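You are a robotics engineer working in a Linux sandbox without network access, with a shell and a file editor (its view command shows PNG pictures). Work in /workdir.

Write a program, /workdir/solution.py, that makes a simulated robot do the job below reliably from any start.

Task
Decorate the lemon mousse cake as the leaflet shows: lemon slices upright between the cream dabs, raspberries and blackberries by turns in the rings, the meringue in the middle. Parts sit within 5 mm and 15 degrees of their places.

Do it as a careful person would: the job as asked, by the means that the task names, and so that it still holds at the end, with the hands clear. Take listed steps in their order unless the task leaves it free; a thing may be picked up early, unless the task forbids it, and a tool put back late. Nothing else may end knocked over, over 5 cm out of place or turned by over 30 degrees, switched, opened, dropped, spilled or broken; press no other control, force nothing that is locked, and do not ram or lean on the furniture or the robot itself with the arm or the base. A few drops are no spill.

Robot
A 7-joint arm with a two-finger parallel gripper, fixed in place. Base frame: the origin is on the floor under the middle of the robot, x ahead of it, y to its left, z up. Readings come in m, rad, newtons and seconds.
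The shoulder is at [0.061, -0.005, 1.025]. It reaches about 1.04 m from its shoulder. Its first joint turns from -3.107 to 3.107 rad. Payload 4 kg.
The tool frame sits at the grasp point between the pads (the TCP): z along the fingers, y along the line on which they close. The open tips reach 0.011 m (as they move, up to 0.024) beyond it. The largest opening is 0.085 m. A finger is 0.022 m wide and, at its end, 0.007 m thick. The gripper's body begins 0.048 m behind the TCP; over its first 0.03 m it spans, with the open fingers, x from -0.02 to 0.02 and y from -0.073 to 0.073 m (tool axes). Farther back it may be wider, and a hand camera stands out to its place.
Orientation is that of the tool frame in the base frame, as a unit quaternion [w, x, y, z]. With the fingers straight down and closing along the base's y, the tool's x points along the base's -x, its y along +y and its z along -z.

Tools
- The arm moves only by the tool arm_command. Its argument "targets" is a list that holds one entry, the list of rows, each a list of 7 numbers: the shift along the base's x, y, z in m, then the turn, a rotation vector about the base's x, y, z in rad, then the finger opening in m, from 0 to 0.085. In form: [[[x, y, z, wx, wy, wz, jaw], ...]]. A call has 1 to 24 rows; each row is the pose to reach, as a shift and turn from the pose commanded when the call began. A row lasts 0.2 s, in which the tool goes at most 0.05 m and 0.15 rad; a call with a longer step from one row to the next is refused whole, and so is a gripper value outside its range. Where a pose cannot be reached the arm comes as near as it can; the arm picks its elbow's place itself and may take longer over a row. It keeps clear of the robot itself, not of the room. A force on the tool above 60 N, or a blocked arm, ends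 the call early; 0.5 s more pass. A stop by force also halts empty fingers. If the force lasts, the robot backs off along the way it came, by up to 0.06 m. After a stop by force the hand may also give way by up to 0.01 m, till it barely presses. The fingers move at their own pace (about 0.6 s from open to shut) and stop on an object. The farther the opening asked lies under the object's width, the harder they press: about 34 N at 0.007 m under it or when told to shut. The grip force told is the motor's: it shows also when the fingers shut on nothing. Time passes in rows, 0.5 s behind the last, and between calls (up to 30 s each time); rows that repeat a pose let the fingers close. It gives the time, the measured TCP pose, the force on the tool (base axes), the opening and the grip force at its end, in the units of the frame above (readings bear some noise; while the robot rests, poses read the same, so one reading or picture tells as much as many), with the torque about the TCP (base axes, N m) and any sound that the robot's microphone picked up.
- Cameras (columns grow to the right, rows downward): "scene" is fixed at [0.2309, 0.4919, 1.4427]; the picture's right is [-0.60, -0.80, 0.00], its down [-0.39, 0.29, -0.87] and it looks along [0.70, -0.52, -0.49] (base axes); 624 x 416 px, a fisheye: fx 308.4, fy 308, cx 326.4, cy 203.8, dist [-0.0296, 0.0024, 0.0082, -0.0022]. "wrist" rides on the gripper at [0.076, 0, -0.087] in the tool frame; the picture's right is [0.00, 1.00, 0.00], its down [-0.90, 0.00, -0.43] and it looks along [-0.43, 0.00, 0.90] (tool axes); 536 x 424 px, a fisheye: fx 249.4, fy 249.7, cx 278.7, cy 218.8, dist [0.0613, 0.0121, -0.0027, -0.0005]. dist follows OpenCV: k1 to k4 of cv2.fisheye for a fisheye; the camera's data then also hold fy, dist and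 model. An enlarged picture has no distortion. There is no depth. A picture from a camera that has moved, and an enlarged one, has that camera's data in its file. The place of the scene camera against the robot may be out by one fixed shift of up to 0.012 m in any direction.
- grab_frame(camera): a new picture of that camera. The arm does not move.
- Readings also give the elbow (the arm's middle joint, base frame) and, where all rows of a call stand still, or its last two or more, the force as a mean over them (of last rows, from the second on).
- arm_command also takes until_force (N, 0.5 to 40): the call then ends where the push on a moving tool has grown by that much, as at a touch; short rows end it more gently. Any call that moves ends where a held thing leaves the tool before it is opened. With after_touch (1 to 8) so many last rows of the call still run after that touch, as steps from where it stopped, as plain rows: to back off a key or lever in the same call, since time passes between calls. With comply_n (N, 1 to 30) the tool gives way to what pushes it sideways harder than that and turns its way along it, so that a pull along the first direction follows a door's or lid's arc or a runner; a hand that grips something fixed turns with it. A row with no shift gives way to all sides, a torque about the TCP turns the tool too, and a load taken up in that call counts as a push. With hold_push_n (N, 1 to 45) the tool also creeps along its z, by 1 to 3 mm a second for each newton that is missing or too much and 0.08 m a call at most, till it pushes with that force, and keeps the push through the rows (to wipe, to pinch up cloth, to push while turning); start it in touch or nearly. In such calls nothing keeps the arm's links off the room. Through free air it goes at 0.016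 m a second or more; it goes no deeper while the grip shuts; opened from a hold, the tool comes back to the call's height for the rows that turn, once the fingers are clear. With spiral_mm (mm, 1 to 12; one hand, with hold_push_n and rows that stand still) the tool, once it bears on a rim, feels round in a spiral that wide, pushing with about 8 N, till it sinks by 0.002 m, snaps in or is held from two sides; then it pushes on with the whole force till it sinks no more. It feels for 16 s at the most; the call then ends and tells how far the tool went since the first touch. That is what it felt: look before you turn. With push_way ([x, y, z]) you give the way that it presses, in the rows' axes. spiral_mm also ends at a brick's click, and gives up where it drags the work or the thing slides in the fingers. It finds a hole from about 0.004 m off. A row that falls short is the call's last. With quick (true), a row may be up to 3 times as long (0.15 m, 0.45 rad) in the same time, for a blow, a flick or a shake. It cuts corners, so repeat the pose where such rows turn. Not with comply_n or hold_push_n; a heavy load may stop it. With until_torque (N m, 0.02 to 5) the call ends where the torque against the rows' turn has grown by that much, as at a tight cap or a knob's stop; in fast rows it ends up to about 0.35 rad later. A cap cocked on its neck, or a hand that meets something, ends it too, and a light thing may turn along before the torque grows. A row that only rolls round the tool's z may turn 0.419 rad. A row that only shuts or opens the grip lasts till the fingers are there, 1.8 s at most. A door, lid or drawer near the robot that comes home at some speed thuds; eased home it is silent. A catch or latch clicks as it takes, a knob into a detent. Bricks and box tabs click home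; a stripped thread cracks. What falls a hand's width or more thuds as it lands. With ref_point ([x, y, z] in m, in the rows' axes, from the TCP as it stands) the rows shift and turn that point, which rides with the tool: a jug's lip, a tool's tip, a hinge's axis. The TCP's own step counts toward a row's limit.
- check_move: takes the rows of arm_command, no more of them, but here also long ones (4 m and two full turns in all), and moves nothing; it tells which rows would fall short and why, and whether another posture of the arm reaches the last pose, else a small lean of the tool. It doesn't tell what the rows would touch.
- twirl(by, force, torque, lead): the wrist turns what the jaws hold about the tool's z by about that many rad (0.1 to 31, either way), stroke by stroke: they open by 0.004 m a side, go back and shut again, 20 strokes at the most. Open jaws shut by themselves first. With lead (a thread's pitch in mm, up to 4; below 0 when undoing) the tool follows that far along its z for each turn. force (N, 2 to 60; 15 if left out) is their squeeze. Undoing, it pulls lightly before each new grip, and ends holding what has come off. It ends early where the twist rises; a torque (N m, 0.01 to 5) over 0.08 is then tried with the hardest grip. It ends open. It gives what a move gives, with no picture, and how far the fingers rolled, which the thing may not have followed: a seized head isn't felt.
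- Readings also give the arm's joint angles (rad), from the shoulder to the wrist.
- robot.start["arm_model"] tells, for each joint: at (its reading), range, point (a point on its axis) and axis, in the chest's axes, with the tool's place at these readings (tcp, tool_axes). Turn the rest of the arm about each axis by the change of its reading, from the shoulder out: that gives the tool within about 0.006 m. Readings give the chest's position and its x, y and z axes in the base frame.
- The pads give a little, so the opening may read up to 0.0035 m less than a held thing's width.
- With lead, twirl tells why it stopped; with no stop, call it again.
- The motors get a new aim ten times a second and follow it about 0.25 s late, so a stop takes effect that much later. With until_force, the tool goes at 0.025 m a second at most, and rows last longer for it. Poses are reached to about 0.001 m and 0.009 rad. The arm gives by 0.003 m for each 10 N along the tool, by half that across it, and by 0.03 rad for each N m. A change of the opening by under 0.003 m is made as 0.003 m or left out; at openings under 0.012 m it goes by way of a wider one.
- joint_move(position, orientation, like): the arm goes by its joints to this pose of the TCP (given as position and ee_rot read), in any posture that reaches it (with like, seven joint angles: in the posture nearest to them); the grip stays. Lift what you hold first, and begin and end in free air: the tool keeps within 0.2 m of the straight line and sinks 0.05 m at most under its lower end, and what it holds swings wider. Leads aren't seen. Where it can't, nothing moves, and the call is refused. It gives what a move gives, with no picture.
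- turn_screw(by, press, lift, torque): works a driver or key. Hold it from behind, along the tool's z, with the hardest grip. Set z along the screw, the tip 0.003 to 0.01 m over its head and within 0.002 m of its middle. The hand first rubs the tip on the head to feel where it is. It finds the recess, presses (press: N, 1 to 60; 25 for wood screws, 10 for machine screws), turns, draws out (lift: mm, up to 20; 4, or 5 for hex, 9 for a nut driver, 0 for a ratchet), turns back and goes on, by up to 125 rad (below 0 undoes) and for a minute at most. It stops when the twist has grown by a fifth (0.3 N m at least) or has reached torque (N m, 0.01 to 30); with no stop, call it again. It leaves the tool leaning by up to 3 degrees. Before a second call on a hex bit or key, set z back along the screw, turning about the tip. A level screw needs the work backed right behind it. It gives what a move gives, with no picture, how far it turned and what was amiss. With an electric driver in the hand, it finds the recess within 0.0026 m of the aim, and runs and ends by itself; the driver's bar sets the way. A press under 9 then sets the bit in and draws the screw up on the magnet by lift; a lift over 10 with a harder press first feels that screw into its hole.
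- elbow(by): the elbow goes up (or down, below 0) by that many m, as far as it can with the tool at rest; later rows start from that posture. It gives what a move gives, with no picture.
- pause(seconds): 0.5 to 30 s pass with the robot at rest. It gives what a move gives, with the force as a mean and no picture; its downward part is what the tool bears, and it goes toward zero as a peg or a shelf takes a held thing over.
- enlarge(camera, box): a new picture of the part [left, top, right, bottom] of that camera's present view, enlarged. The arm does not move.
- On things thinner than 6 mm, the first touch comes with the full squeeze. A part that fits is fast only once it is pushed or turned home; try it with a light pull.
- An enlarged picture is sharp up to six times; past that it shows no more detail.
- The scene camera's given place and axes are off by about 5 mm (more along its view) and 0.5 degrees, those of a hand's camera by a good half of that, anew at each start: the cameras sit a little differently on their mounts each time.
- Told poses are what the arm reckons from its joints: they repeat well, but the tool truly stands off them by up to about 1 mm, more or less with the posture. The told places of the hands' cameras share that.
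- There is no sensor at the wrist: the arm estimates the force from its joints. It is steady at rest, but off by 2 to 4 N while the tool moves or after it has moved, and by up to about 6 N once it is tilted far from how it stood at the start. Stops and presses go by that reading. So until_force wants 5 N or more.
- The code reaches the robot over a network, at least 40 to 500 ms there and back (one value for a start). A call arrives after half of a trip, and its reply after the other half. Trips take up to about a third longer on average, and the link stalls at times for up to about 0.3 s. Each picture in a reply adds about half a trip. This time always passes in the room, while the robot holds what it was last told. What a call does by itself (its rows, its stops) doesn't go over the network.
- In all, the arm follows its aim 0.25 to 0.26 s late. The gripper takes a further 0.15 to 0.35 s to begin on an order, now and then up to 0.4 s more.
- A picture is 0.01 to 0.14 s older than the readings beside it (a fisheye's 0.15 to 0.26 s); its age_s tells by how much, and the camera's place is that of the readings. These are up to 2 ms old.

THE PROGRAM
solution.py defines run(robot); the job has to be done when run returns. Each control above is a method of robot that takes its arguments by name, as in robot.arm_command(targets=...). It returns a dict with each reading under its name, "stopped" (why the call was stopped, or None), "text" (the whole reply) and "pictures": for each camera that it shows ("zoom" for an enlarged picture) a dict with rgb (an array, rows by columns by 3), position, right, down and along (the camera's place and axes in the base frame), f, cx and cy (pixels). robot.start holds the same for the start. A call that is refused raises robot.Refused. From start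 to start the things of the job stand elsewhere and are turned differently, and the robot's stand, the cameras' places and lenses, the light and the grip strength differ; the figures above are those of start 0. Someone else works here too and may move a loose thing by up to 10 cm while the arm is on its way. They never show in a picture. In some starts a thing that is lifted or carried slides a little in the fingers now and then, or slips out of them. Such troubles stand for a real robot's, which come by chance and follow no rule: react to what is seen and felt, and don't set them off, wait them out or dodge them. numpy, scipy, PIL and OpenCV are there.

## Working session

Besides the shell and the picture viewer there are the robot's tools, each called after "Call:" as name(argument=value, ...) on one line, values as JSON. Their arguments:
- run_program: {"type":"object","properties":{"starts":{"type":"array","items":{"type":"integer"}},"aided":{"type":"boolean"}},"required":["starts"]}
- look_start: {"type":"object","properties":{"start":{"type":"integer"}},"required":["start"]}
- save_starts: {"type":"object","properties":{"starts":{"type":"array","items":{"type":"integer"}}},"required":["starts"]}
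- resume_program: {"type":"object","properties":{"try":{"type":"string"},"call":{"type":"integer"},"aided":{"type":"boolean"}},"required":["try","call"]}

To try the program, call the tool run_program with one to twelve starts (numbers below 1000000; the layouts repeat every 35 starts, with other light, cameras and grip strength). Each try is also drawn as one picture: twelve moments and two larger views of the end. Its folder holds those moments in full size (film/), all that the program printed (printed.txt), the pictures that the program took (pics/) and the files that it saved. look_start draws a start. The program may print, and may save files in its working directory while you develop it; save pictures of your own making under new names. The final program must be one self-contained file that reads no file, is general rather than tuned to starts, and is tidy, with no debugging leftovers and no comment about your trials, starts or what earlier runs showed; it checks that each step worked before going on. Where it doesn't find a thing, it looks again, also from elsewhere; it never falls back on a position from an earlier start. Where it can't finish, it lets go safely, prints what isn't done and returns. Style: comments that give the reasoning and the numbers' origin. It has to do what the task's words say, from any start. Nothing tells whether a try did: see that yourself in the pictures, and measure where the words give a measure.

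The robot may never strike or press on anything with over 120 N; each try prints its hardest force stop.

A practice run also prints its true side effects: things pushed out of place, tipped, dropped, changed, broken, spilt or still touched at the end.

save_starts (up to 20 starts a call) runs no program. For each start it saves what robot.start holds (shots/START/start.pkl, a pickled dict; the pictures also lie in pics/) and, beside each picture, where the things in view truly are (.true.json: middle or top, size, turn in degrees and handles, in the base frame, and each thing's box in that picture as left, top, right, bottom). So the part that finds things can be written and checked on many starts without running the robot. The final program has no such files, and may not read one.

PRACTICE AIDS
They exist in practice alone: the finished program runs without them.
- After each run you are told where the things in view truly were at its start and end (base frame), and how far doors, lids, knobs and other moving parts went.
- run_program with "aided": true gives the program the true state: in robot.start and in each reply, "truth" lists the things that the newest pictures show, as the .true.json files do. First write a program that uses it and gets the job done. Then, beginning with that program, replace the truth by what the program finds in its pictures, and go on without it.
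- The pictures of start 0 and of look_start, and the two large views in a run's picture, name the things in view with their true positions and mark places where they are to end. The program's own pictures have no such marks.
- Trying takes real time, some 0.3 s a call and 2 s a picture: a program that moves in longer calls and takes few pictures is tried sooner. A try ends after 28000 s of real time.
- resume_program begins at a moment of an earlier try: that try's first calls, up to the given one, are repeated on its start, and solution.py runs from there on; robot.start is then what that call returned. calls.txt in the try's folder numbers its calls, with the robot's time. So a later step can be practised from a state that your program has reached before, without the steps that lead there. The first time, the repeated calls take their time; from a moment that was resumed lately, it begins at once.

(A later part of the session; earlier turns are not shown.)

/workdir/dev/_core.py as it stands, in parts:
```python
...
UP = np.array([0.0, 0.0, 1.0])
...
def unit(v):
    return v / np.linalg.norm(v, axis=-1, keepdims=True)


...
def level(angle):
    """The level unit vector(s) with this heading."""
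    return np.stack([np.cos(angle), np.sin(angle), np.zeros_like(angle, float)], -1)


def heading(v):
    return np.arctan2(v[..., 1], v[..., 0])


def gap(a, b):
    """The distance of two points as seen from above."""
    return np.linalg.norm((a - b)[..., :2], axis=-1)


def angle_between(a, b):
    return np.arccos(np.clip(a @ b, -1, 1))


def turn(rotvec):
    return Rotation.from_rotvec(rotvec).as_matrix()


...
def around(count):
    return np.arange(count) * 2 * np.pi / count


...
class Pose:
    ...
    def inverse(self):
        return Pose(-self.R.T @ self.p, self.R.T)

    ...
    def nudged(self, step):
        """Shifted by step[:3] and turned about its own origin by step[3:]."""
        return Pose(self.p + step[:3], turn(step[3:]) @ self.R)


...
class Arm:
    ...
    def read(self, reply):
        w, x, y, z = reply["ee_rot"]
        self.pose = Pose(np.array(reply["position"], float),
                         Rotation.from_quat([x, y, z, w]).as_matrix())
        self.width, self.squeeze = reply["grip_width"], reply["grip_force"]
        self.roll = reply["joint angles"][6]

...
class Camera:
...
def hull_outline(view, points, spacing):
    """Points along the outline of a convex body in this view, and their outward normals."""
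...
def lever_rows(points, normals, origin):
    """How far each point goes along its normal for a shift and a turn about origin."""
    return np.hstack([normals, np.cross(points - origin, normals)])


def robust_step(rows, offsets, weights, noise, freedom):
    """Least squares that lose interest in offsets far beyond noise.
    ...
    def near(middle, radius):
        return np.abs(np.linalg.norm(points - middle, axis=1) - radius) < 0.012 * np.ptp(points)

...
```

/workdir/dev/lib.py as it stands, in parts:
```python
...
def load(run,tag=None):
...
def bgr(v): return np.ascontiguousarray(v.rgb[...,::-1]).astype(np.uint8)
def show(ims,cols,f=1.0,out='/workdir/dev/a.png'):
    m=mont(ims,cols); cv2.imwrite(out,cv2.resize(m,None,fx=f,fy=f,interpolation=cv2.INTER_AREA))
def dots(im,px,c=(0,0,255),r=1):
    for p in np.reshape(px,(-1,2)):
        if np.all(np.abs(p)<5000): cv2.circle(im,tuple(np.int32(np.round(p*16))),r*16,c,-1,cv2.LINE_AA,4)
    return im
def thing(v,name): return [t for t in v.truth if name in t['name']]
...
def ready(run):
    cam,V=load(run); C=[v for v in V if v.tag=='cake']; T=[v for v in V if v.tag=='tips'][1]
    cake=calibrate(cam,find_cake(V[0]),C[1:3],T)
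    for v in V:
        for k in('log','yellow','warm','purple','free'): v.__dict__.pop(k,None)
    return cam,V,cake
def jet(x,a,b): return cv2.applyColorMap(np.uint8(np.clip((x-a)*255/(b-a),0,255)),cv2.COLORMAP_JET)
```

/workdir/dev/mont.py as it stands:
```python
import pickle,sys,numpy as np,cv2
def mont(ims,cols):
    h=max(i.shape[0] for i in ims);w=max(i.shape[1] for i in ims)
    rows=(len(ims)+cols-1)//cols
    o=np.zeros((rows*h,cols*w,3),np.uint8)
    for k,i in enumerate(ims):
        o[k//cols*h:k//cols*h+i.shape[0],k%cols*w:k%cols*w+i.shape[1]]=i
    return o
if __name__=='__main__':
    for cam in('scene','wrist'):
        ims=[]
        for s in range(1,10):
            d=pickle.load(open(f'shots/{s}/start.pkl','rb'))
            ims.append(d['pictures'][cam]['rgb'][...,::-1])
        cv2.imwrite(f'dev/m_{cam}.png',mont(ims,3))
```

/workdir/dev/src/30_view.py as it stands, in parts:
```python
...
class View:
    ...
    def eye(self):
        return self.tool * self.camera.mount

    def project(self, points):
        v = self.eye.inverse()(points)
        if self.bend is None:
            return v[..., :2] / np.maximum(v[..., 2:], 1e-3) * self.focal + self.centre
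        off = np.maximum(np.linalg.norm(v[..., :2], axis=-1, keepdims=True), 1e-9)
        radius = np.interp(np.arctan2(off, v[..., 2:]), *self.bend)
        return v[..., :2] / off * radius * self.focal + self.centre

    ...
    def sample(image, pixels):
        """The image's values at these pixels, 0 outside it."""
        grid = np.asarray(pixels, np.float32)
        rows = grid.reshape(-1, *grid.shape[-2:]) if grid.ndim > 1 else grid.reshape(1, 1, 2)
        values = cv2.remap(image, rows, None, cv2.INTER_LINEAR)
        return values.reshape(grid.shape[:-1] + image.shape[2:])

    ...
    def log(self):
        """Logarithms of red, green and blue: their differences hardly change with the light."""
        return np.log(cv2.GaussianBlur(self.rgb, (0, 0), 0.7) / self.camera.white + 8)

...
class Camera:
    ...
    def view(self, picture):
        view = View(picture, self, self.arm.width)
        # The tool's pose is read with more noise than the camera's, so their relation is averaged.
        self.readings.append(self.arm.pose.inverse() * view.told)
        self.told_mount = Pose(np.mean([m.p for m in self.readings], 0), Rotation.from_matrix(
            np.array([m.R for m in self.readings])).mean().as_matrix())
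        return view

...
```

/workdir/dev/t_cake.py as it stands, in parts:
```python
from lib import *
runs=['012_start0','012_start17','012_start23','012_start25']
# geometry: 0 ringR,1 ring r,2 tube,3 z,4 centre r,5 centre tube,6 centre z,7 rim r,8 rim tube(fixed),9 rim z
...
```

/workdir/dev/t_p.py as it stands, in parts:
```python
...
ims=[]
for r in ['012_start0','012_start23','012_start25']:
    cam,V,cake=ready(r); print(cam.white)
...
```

View /workdir/dev/a.png

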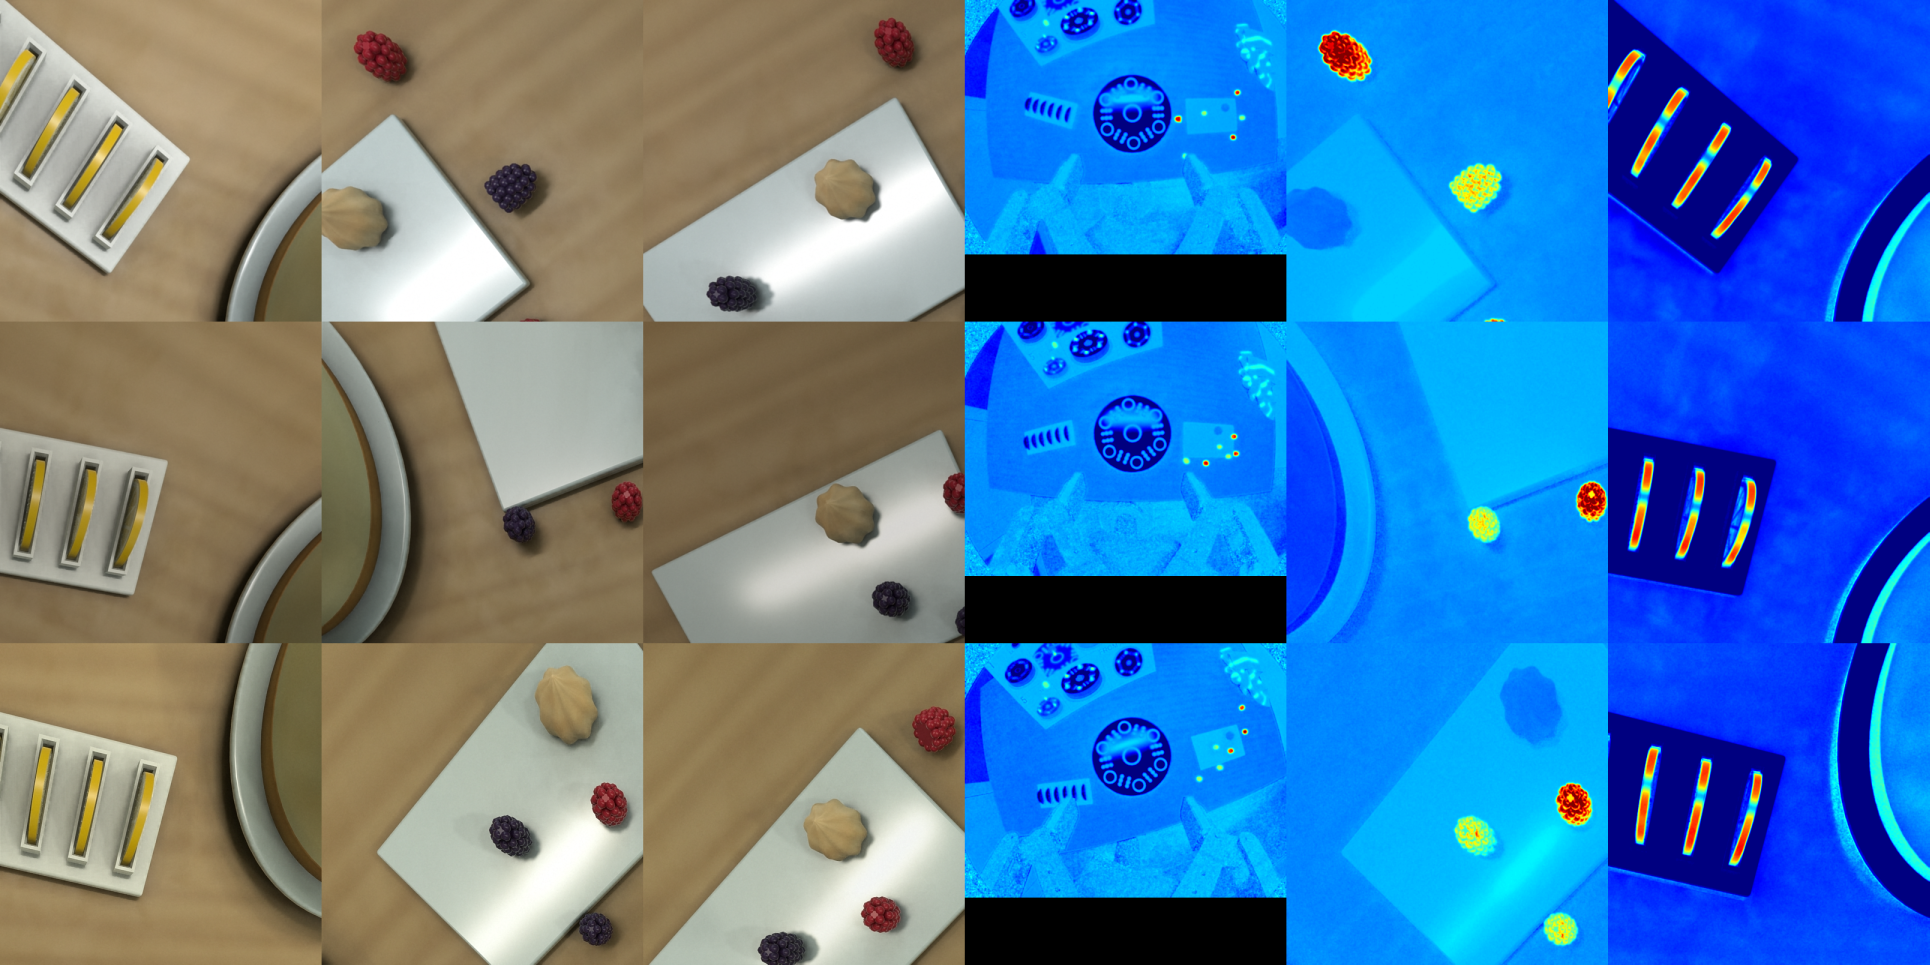

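```bash
cd /workdir/dev; cat > src/60_parts.py <<'E'
# ------------------------------------------------------------------ the parts

def turned_body(*profile):
    """Points on a round body from (height, radius) pairs in mm."""
    return np.vstack([r * level(around(24)) + h * UP for h, r in profile]) / 1000


def half_disc(radius, thickness):
    arc = np.linspace(0, np.pi, 25)
    return np.vstack([np.c_[radius * np.cos(arc), np.full(25, y), radius * np.sin(arc)]
                      for y in (-thickness / 2, thickness / 2)])


@dataclass(eq=False)
class Kind:
    """A kind of part. Its frame has the origin in the middle of its foot and z upwards."""
    name: str
    body: np.ndarray    # points whose hull is its outline
    rests: tuple        # the tilts, in degrees, at which it lies still on a level top
    grip_heights: tuple  # where on its axis the fingertips may be, best first
    openings: tuple     # around it, just clear of it, holding it

    @property
    def middle(self):
        return 0.45 * self.body[:, 2].max() * UP


MERINGUE = Kind("meringue", turned_body((0, 12.5), (4, 14.6), (9, 15), (15, 13), (22, 8), (32, 0.5)),
                (0, 93), (0.008, 0.009, 0.010), (0.042, 0.0335, 0.0296))
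SLICE = Kind("lemon slice", half_disc(0.025, 0.005),
             (0, 90), (0.014, 0.016), (0.016, 0.016, 0.0046))
RASPBERRY = Kind("raspberry", turned_body((0, 8), (2, 9.3), (6, 10), (11, 10), (15, 8.8), (19, 6), (21, 3.5)),
                 (0, 90, 122), (0.007, 0.008, 0.009), (0.030, 0.0226, 0.0194))
BLACKBERRY = Kind("blackberry", turned_body((0, 8), (2, 9.3), (7, 10), (13, 10), (18, 8.8), (23, 6), (25, 3.5)),
                  (0, 90, 118), (0.008, 0.009, 0.010), (0.030, 0.0226, 0.0194))


@dataclass(eq=False)
class Part:
    kind: Kind
    pose: Pose

    @property
    def middle(self):
        return self.pose(self.kind.middle)

    @property
    def axis(self):
        return self.pose.R[:, 2]

    @property
    def tilt(self):
        return angle_between(self.axis, UP)

    @property
    def points(self):
        return self.pose(self.kind.body)


def colour_mask(view, kind):
    """The pixels that have this kind's colour."""
    if kind is SLICE:
        return view.yellow > 0.38
    if kind is RASPBERRY:
        return (view.purple > 0.25) & (view.warm > 0.6)
    return (view.purple > 0.14) & (view.warm < 0.1)


def blobs(view, mask, near, bridge, least):
    """The mask's patches as arrays of pixels. Sizes are in m, as they show at the point near."""
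    scale = view.scale(near)
    mask = np.uint8(mask * view.free)
    speck = max(1, int(0.0012 * scale))
    mask = cv2.morphologyEx(mask, cv2.MORPH_OPEN, np.ones((speck, speck)))
    joined = cv2.distanceTransform(1 - mask, cv2.DIST_L2, 3) <= bridge / 2 * scale
    count, labels = cv2.connectedComponents(np.uint8(joined))
    v, u = np.nonzero(mask)
    patches = (np.c_[u, v][labels[v, u] == k] for k in range(1, count))
    return [patch for patch in patches if len(patch) > (least * scale) ** 2]


def tangent_planes(view, pixels):
    """Planes through the camera that touch a patch all round, as rows of normal and distance.

    Where the hand or the picture's border cuts the patch there is no plane.
    """
    corners = cv2.convexHull(pixels.astype(np.int32))[:, 0]
    rays = view.rays(corners)
    middle = unit(rays.mean(0))
    right = unit(np.cross(view.eye.R[:, 1], middle))
    ways = level(around(32)) @ np.array([right, np.cross(middle, right), middle])
    reach = rays / (rays @ middle)[:, None] @ ways.T
    normals = unit(ways - reach.max(0)[:, None] * middle)
    whole = view.sample(cv2.erode(view.free, np.ones((5, 5))), corners[reach.argmax(0)]) > 0.99
    return np.c_[normals, normals @ view.eye.p][whole]


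def plane_offsets(planes, part):
    """For each plane: the part's point nearest to it, and how far outside that it lies."""
    points = part.points
    touching = points[np.argmax(points @ planes[:, :3].T, 0)]
    return touching, planes[:, 3] - np.sum(touching * planes[:, :3], 1)


def fit_planes(planes, part, shift, twist):
    """The part moved into the planes, and the typical misfit. shift and twist are its freedom."""
    for _ in range(5):
        touching, offsets = plane_offsets(planes, part)
        # The last unknown is by how much the patches are too big or too small all round.
        rows = np.c_[lever_rows(touching, planes[:, :3], part.pose.p), np.ones(len(planes))]
        step = robust_step(rows, offsets, 1.0, 0.0006, np.r_[shift, twist, 0.0001])
        part = Part(part.kind, part.pose.nudged(step[:6]))
    offsets = plane_offsets(planes, part)[1] - step[6]
    return part, np.sqrt(np.mean(np.minimum(offsets ** 2, 0.002 ** 2)))


E
cat > t_prof.py <<'E'
from lib import *
from scipy.optimize import least_squares
D={RASPBERRY:[],BLACKBERRY:[]}
for r in ['012_start0','012_start17','012_start23','012_start25']:
    cam,V,cake=ready(r); P=[v for v in V if v.tag.startswith('part ') and 'berry' in v.tag]
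    for a,b in zip(P[::2],P[1::2]):
        kind=RASPBERRY if 'rasp' in a.tag else BLACKBERRY
        c=np.array(eval(a.tag[a.tag.index('['):])); t=min(thing(a,kind.name),key=lambda t:gap(np.array(t['centre']),c))
        pl=[]
        for v in(a,b):
            B=blobs(v,colour_mask(v,kind),c,.002,.008); B=min(B,key=lambda p:np.linalg.norm(p.mean(0)-v.project(c))); pl.append(tangent_planes(v,B))
        D[kind].append((np.vstack(pl),t,c,r,cake.p[2]-.818))
pickle.dump({k.name:v for k,v in D.items()},open('berries.pkl','wb'))
for kind,H in((RASPBERRY,.021),(BLACKBERRY,.025)):
    hs=np.array([0,.08,.2,.35,.5,.65,.8,.92,1])*H*1e3; rs=np.array([8,9.2,9.8,10,10,9.4,8,6,3.5]); 
    def mk(x): kind.body=turned_body(*zip(hs+np.r_[x[9],np.zeros(7),x[10]],x[:9]))
    x=np.r_[rs,0,0]; mk(x); heads=[]
    def res(d,h):
        pl,t,c,r,dz=d; R=turn(h*UP)@turn(np.radians(t['tilt'])*np.array([0,1,0]))
        p=Part(kind,Pose(c+dz*UP-R@(H/2*UP),R)); o=plane_offsets(pl,p)[1]
        A=np.r_[pl[:,:3],[[0,0,2.]]]; o=np.r_[o,0]; return o-A@np.linalg.lstsq(A,o)[0]
    for it in range(3):
        heads=[min(around(180),key=lambda h:np.sum(res(d,h)**2)) if d[1]['tilt'] else 0 for d in D[kind]]
        def f(x): mk(x); return np.r_[np.concatenate([res(d,h) for d,h in zip(D[kind],heads)])*1e3,.3*(x-np.r_[rs,0,0])]
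        x=least_squares(f,x,diff_step=1e-3,x_scale=1).x; mk(x)
    print(kind.name,np.round(hs,1),np.round(x,2))
    for d,h in zip(D[kind],heads): print('  ',d[3],d[1]['tilt'],d[1]['yaw'],round(np.degrees(h)),len(d[0]),np.round(res(d,h).std()*1e3,2),end=';')
    print()
E
python t_prof.py
```

```text
raspberry [ 0.   1.7  4.2  7.4 10.5 13.6 16.8 19.3 21. ] [ 8.31  8.9   9.47  9.77  9.52  8.92  7.71  5.49  3.91  0.91 -0.3 ]
   012_start0 122 -100.0 130 64 0.19;   012_start0 0 -63.0 0 64 0.14;   012_start0 0 141.0 0 64 0.18;   012_start17 90 134.0 42 64 0.24;   012_start17 90 44.0 314 64 0.24;   012_start17 0 -49.0 0 64 0.15;   012_start23 0 -142.0 0 64 0.28;   012_start23 0 16.0 0 64 0.27;   012_start23 0 34.0 0 64 0.22;   012_start25 122 49.0 314 64 0.22;   012_start25 0 177.0 0 64 0.22;   012_start25 0 130.0 0 64 0.16;
blackberry [ 0.   2.   5.   8.7 12.5 16.2 20.  23.  25. ] [7.22 7.06 8.3  9.36 9.37 8.73 7.39 6.04 3.45 2.03 1.12]
   012_start0 90 -134.0 316 64 0.46;   012_start0 0 -17.0 0 64 0.27;   012_start0 0 16.0 0 64 0.61;   012_start17 90 -135.0 136 64 0.42;   012_start17 0 126.0 0 64 0.24;   012_start17 0 124.0 0 64 0.47;   012_start23 17 -101.0 220 64 0.25;   012_start23 0 -17.0 0 64 0.36;   012_start23 0 45.0 0 64 0.52;   012_start25 0 85.0 0 64 0.48;   012_start25 0 -140.0 0 64 0.39;   012_start25 0 -133.0 0 64 0.41;
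```

```bash
cd /workdir/dev; cat > t_p.py <<'E'
from lib import *
ims=[];i2=[];i3=[]
for r in ['012_start0','012_start17','012_start23','012_start25']:
    cam,V,cake=ready(r); P=[v for v in V if v.tag.startswith('part ') and 'black' in v.tag]
    for v in (P[2],P[5]) :
        c=np.array(eval(v.tag[v.tag.index('['):])); u,w=np.int32(v.project(c)); sl=np.s_[max(w-56,0):w+56,max(u-56,0):u+56]
        big=lambda x:cv2.resize(x,None,fx=2,fy=2,interpolation=cv2.INTER_NEAREST)
        im=big(bgr(v)[sl]); m=big(np.uint8(colour_mask(v,BLACKBERRY))[sl]); cv2.drawContours(im,cv2.findContours(m,cv2.RETR_LIST,1)[0],-1,(0,255,0),1)
        ims.append(im); i2.append(big(jet(v.purple,-.2,.5)[sl])); i3.append(big(jet(v.warm,-.6,.6)[sl]))
show(ims+i2+i3,8)
E
python t_p.py
```

```text
(no output)
```

View /workdir/dev/a.png

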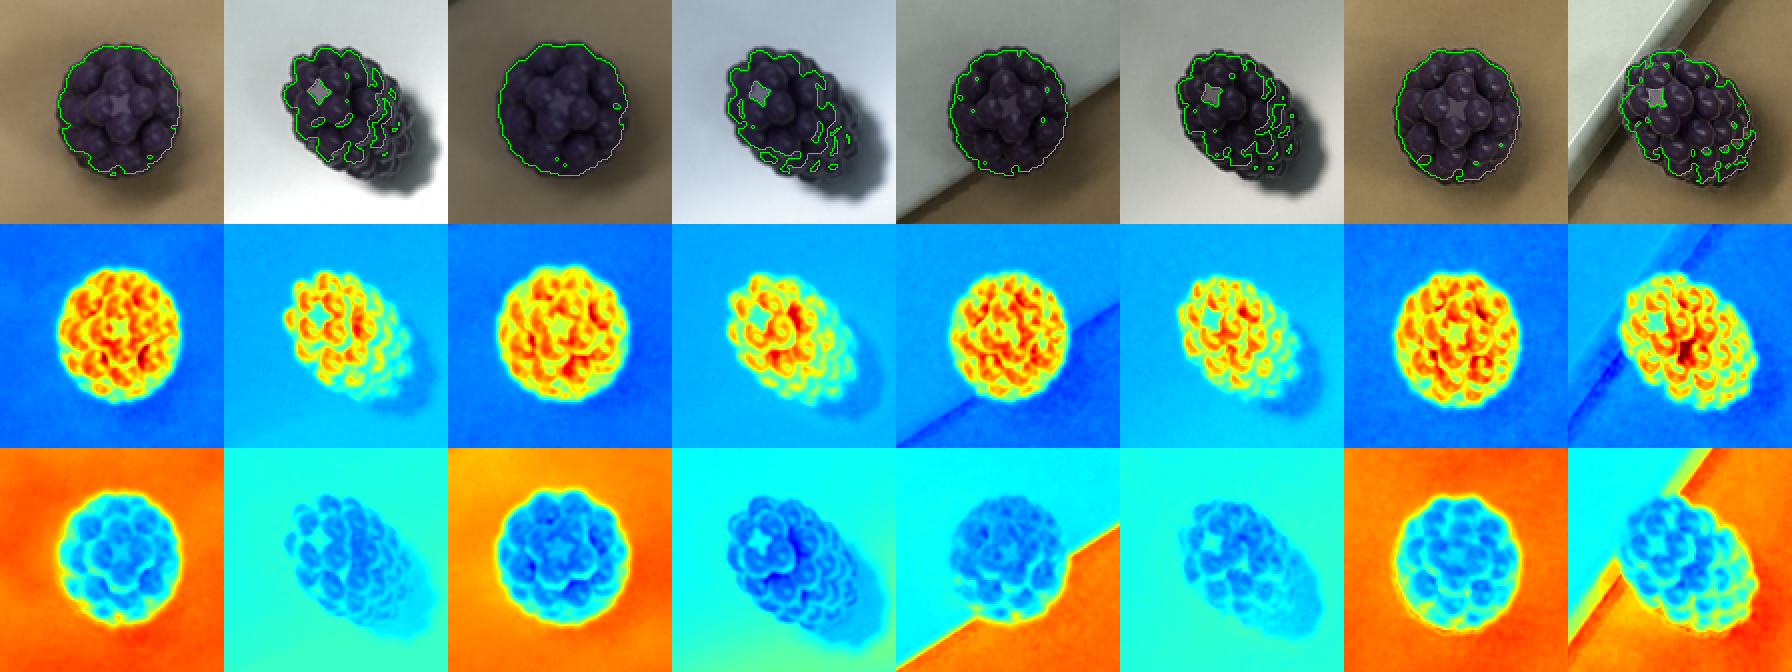

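```bash
cd /workdir/dev; python - <<'E'
s=open('src/60_parts.py').read()
old=s[s.index("    if kind is RASPBERRY:\n        return (view.purple > 0.25)"):s.index("def blobs")]
new='''    red = (view.purple > 0.18) & (view.warm > 0.6)
    if kind is RASPBERRY:
        return red
    # A blackberry's shaded side is hardly purple, so being dark counts too.
    green = view.log[..., 1]
    dark = np.clip(np.median(green[view.free > 0]) - green, 0, 1.6)
    return (view.purple + 0.05 * dark > 0.11) & ~ndimage.binary_dilation(red, iterations=3)


'''
s=s.replace(old,new); open('src/60_parts.py','w').write(s)
E
python t_prof.py; python t_p.py; python -c "
import cv2; a=cv2.imread('a.png'); cv2.imwrite('a.png',a[:224])"
```

```text
raspberry [ 0.   1.7  4.2  7.4 10.5 13.6 16.8 19.3 21. ] [ 8.34  9.02  9.6   9.83  9.57  8.96  7.74  5.43  4.09  0.81 -0.44]
   012_start0 122 -100.0 130 64 0.19;   012_start0 0 -63.0 0 64 0.14;   012_start0 0 141.0 0 64 0.18;   012_start17 90 134.0 42 64 0.24;   012_start17 90 44.0 314 64 0.25;   012_start17 0 -49.0 0 64 0.15;   012_start23 0 -142.0 0 64 0.3;   012_start23 0 16.0 0 64 0.27;   012_start23 0 34.0 0 64 0.23;   012_start25 122 49.0 312 64 0.2;   012_start25 0 177.0 0 64 0.23;   012_start25 0 130.0 0 64 0.16;
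blackberry [ 0.   2.   5.   8.7 12.5 16.2 20.  23.  25. ] [ 8.29  8.88  9.55  9.77  9.65  8.99  7.61  5.37  3.33  0.93 -0.02]
   012_start0 90 -134.0 316 64 0.26;   012_start0 0 -17.0 0 64 0.19;   012_start0 0 16.0 0 64 0.23;   012_start17 90 -135.0 136 64 0.24;   012_start17 0 126.0 0 64 0.18;   012_start17 0 124.0 0 64 0.22;   012_start23 17 -101.0 220 64 0.18;   012_start23 0 -17.0 0 64 0.25;   012_start23 0 45.0 0 64 0.2;   012_start25 0 85.0 0 64 0.17;   012_start25 0 -140.0 0 64 0.21;   012_start25 0 -133.0 0 64 0.19;
```

View /workdir/dev/a.png

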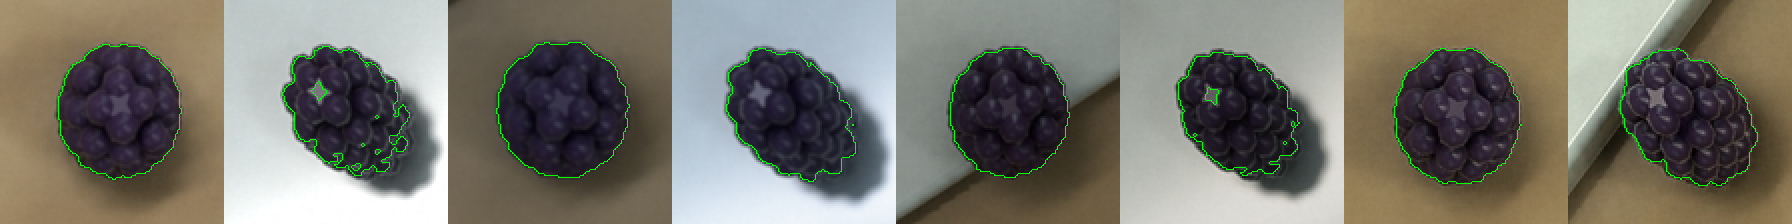

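```bash
cd /workdir/dev; python - <<'E'
s=open('src/60_parts.py').read()
old=s[s.index('RASPBERRY = Kind('):s.index("@dataclass(eq=False)\nclass Part")]
new='''BERRY = turned_body((30, 8.3), (80, 9), (200, 9.6), (350, 9.8), (500, 9.6), (650, 9), (800, 7.7),
                    (920, 5.4), (990, 3.7))  # heights in thousandths of the whole
RASPBERRY = Kind("raspberry", BERRY * [1, 1, 0.021],
                 (0, 90, 122), (0.007, 0.008, 0.009), (0.030, 0.0226, 0.0194))
BLACKBERRY = Kind("blackberry", BERRY * [1, 1, 0.025],
                  (0, 90, 118), (0.008, 0.009, 0.010), (0.030, 0.0226, 0.0194))


'''
s=s.replace(old,new)
s+='''def tilted(tilt, way):
    """A part's axes when it is tipped by tilt about its x, which points towards heading way."""
    return turn(way * UP) @ turn(tilt * level(0.0))


@lru_cache
def attitudes():
    return np.array([tilted(tilt, way) for tilt in np.radians(np.arange(0, 131, 10))
                     for way in around(36)])


def search_planes(planes, kind):
    """The pose, of all that the part may have, that fits the planes best, and its misfit."""
    normals = planes[:, :3]
    rest = planes[:, 3] - np.array([(normals @ R @ kind.body.T).max(1) for R in attitudes()])
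    places = rest @ np.linalg.pinv(normals).T
    misfit = np.abs(rest - places @ normals.T).mean(1)
    return min((fit_planes(planes, Part(kind, Pose(places[k], attitudes()[k])),
                           [0.01] * 3, [0.2] * 3) for k in np.argsort(misfit)[:40:4]),
               key=lambda fit: fit[1])


'''
open('src/60_parts.py','w').write(s)
E
cat > t_s.py <<'E'
from lib import *
import time
for r in ['012_start0','012_start17','012_start23','012_start25']:
    cam,V,cake=ready(r); P=[v for v in V if v.tag.startswith('part ') and 'mering' not in v.tag]
    for a,b in zip(P[::2],P[1::2]):
        kind=RASPBERRY if 'rasp' in a.tag else BLACKBERRY if 'black' in a.tag else SLICE
        c=np.array(eval(a.tag[a.tag.index('['):])); t=min([t for t in thing(a,kind.name)],key=lambda t:gap(np.array(t['centre']),c))
        pl=[]
        for v in(a,b):
            B=blobs(v,colour_mask(v,kind),c,.015 if kind is SLICE else .002,.008); B=min(B,key=lambda p:np.linalg.norm(p.mean(0)-v.project(c))); pl.append(tangent_planes(v,B))
        pl=np.vstack(pl); t0=time.time(); p,m=search_planes(pl,kind); t0=time.time()-t0
        u,mu=fit_planes(pl,Part(kind,Pose(p.middle-kind.middle,turn(heading(p.pose.R[:,0])*UP))),[.01]*3,[0,0,.2])
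        H=kind.body[:,2].max()
        print(kind.name[:5],t['tilt'],t['yaw'],'tilt %.0f head %.0f m %.2f upright %.2f'%(np.degrees(p.tilt),np.degrees(heading(p.pose.R[:,0] if kind is SLICE else p.axis)),m*1e3,mu*1e3),np.round((p.pose(H/2*UP)-c)*1e3,1),'low %.1f %.1f'%(1e3*(p.points[:,2].min()-cake.p[2]+.078),1e3*(u.pose.p[2]-cake.p[2]+.078)),'%.2f'%t0)
E
python t_s.py
```

```text
lemon 0 -154.0 tilt 13 head -154 m 0.53 upright 0.83 [ 4.2  1.8 -1.5] low 0.4 6.1 0.03
lemon 0 -154.0 tilt 12 head -154 m 0.57 upright 0.75 [ 3.7  0.8 -1.5] low 1.0 6.7 0.02
raspb 122 -100.0 tilt 119 head 130 m 0.20 upright 1.05 [ 1.  -0.5  0.5] low -0.6 4.8 0.02
black 90 -134.0 tilt 91 head -45 m 0.15 upright 1.46 [ 0.  -1.3  2. ] low 2.1 3.9 0.02
raspb 0 -63.0 tilt 1 head -179 m 0.14 upright 0.14 [ 0.9 -1.   0.3] low 1.2 0.7 0.02
black 0 -17.0 tilt 0 head -10 m 0.18 upright 0.18 [ 0.6 -0.7  0.9] low 2.0 1.3 0.02
raspb 0 141.0 tilt 2 head 51 m 0.12 upright 0.12 [ 0.5 -1.3  1.2] low 1.9 1.6 0.02
black 0 16.0 tilt 5 head -117 m 0.19 upright 0.27 [ 0.9 -1.3  1.1] low 9.6 8.9 0.02
lemon 0 -142.0 tilt 16 head -143 m 0.66 upright 1.00 [ 3.2  1.6 -2.3] low -1.4 5.2 0.01
lemon 0 -142.0 tilt 13 head -142 m 0.56 upright 0.81 [ 2.8  2.2 -1.9] low 0.1 6.1 0.02
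raspb 90 134.0 tilt 85 head 42 m 0.21 upright 1.17 [ 0.2 -1.1  1.1] low 0.7 3.1 0.02
black 90 -135.0 tilt 87 head 135 m 0.23 upright 1.39 [ 0.6 -0.9  0.1] low 0.0 3.5 0.02
raspb 90 44.0 tilt 94 head -46 m 0.23 upright 1.15 [0.1 0.2 1.1] low 1.3 6.7 0.02
black 0 126.0 tilt 0 head -118 m 0.16 upright 0.16 [ 0.3 -0.5  0.9] low 1.9 1.2 0.02
raspb 0 -49.0 tilt 1 head 133 m 0.14 upright 0.15 [-0.5 -0.9  0. ] low 0.8 0.5 0.02
black 0 124.0 tilt 2 head -96 m 0.17 upright 0.19 [ 0.  -0.9  1.5] low 10.3 9.7 0.02
lemon 0 -125.0 tilt 15 head -124 m 0.70 upright 1.01 [ 2.4  3.  -1.1] low 0.2 5.9 0.02
lemon 0 -125.0 tilt 14 head -125 m 0.65 upright 0.94 [ 2.2  2.3 -1.3] low 0.3 6.0 0.01
raspb 0 -142.0 tilt 6 head -151 m 0.29 upright 0.36 [ 0.2 -0.7  0.7] low 7.9 7.9 0.02
black 17 -101.0 tilt 18 head -137 m 0.17 upright 0.66 [ 0.2 -0.1  0.1] low 0.4 3.0 0.02
raspb 0 16.0 tilt 1 head 49 m 0.18 upright 0.18 [ 0.9  0.7 -1.8] low -0.9 -1.3 0.02
black 0 -17.0 tilt 2 head -6 m 0.24 upright 0.24 [ 0.2  0.3 -0.7] low 8.2 7.7 0.02
raspb 0 34.0 tilt 3 head 12 m 0.15 upright 0.16 [-0.  -0.4 -1.5] low -0.9 -0.9 0.02
black 0 45.0 tilt 4 head -126 m 0.19 upright 0.25 [ 0.5 -0.2  0.3] low 9.0 8.6 0.02
lemon 0 -145.0 tilt 12 head -145 m 0.66 upright 0.97 [ 2.8  1.7 -0.5] low 1.4 5.7 0.02
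lemon 0 -145.0 tilt 8 head -145 m 0.62 upright 0.73 [ 2.2  2.  -1.2] low 2.3 6.3 0.02
raspb 122 49.0 tilt 122 head -48 m 0.19 upright 1.22 [-0.8  0.8  1.4] low -0.2 5.6 0.02
black 0 85.0 tilt 3 head -137 m 0.15 upright 0.18 [-0.6  0.   0.6] low 8.9 8.3 0.02
raspb 0 177.0 tilt 7 head -127 m 0.29 upright 0.32 [-1.  -0.5  1.1] low 8.7 8.6 0.02
black 0 -140.0 tilt 1 head 98 m 0.14 upright 0.14 [-0.2  0.2 -0.9] low -0.3 -0.9 0.02
raspb 0 130.0 tilt 2 head 75 m 0.15 upright 0.15 [-0.5 -0.3  1.2] low 1.5 1.2 0.02
black 0 -133.0 tilt 2 head 98 m 0.16 upright 0.16 [-0.2  0.  -0.4] low 0.0 -0.4 0.02
```

```bash
cd /workdir/dev; cat > t_m.py <<'E'
from lib import *
M=pickle.load(open('mounts.pkl','rb'))
cam,V=old('005_start0','zoom'); c0,_,cake=ready('012_start0'); cam.mount=cam.told_mount*c0.told_mount.inverse()*c0.mount; cam.white=c0.white
p=Part(MERINGUE,Pose(np.array([.7335,.175,.7482]),np.eye(3)))
ims=[]
for v in V[-2:]:
    im=bgr(v); P,N=hull_outline(v,p.points,.002); dots(im,v.project(P)); ims.append(im); print(v.eye.p)
cam,V=old('009_start2','zoom')
ims.append(bgr(V[5])); ims.append(bgr(V[-1]))
show(ims,4,.8)
E
python t_m.py
```

```text
[0.7256 0.1489 0.9785]
[ 0.6963 -0.005   0.8466]
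```

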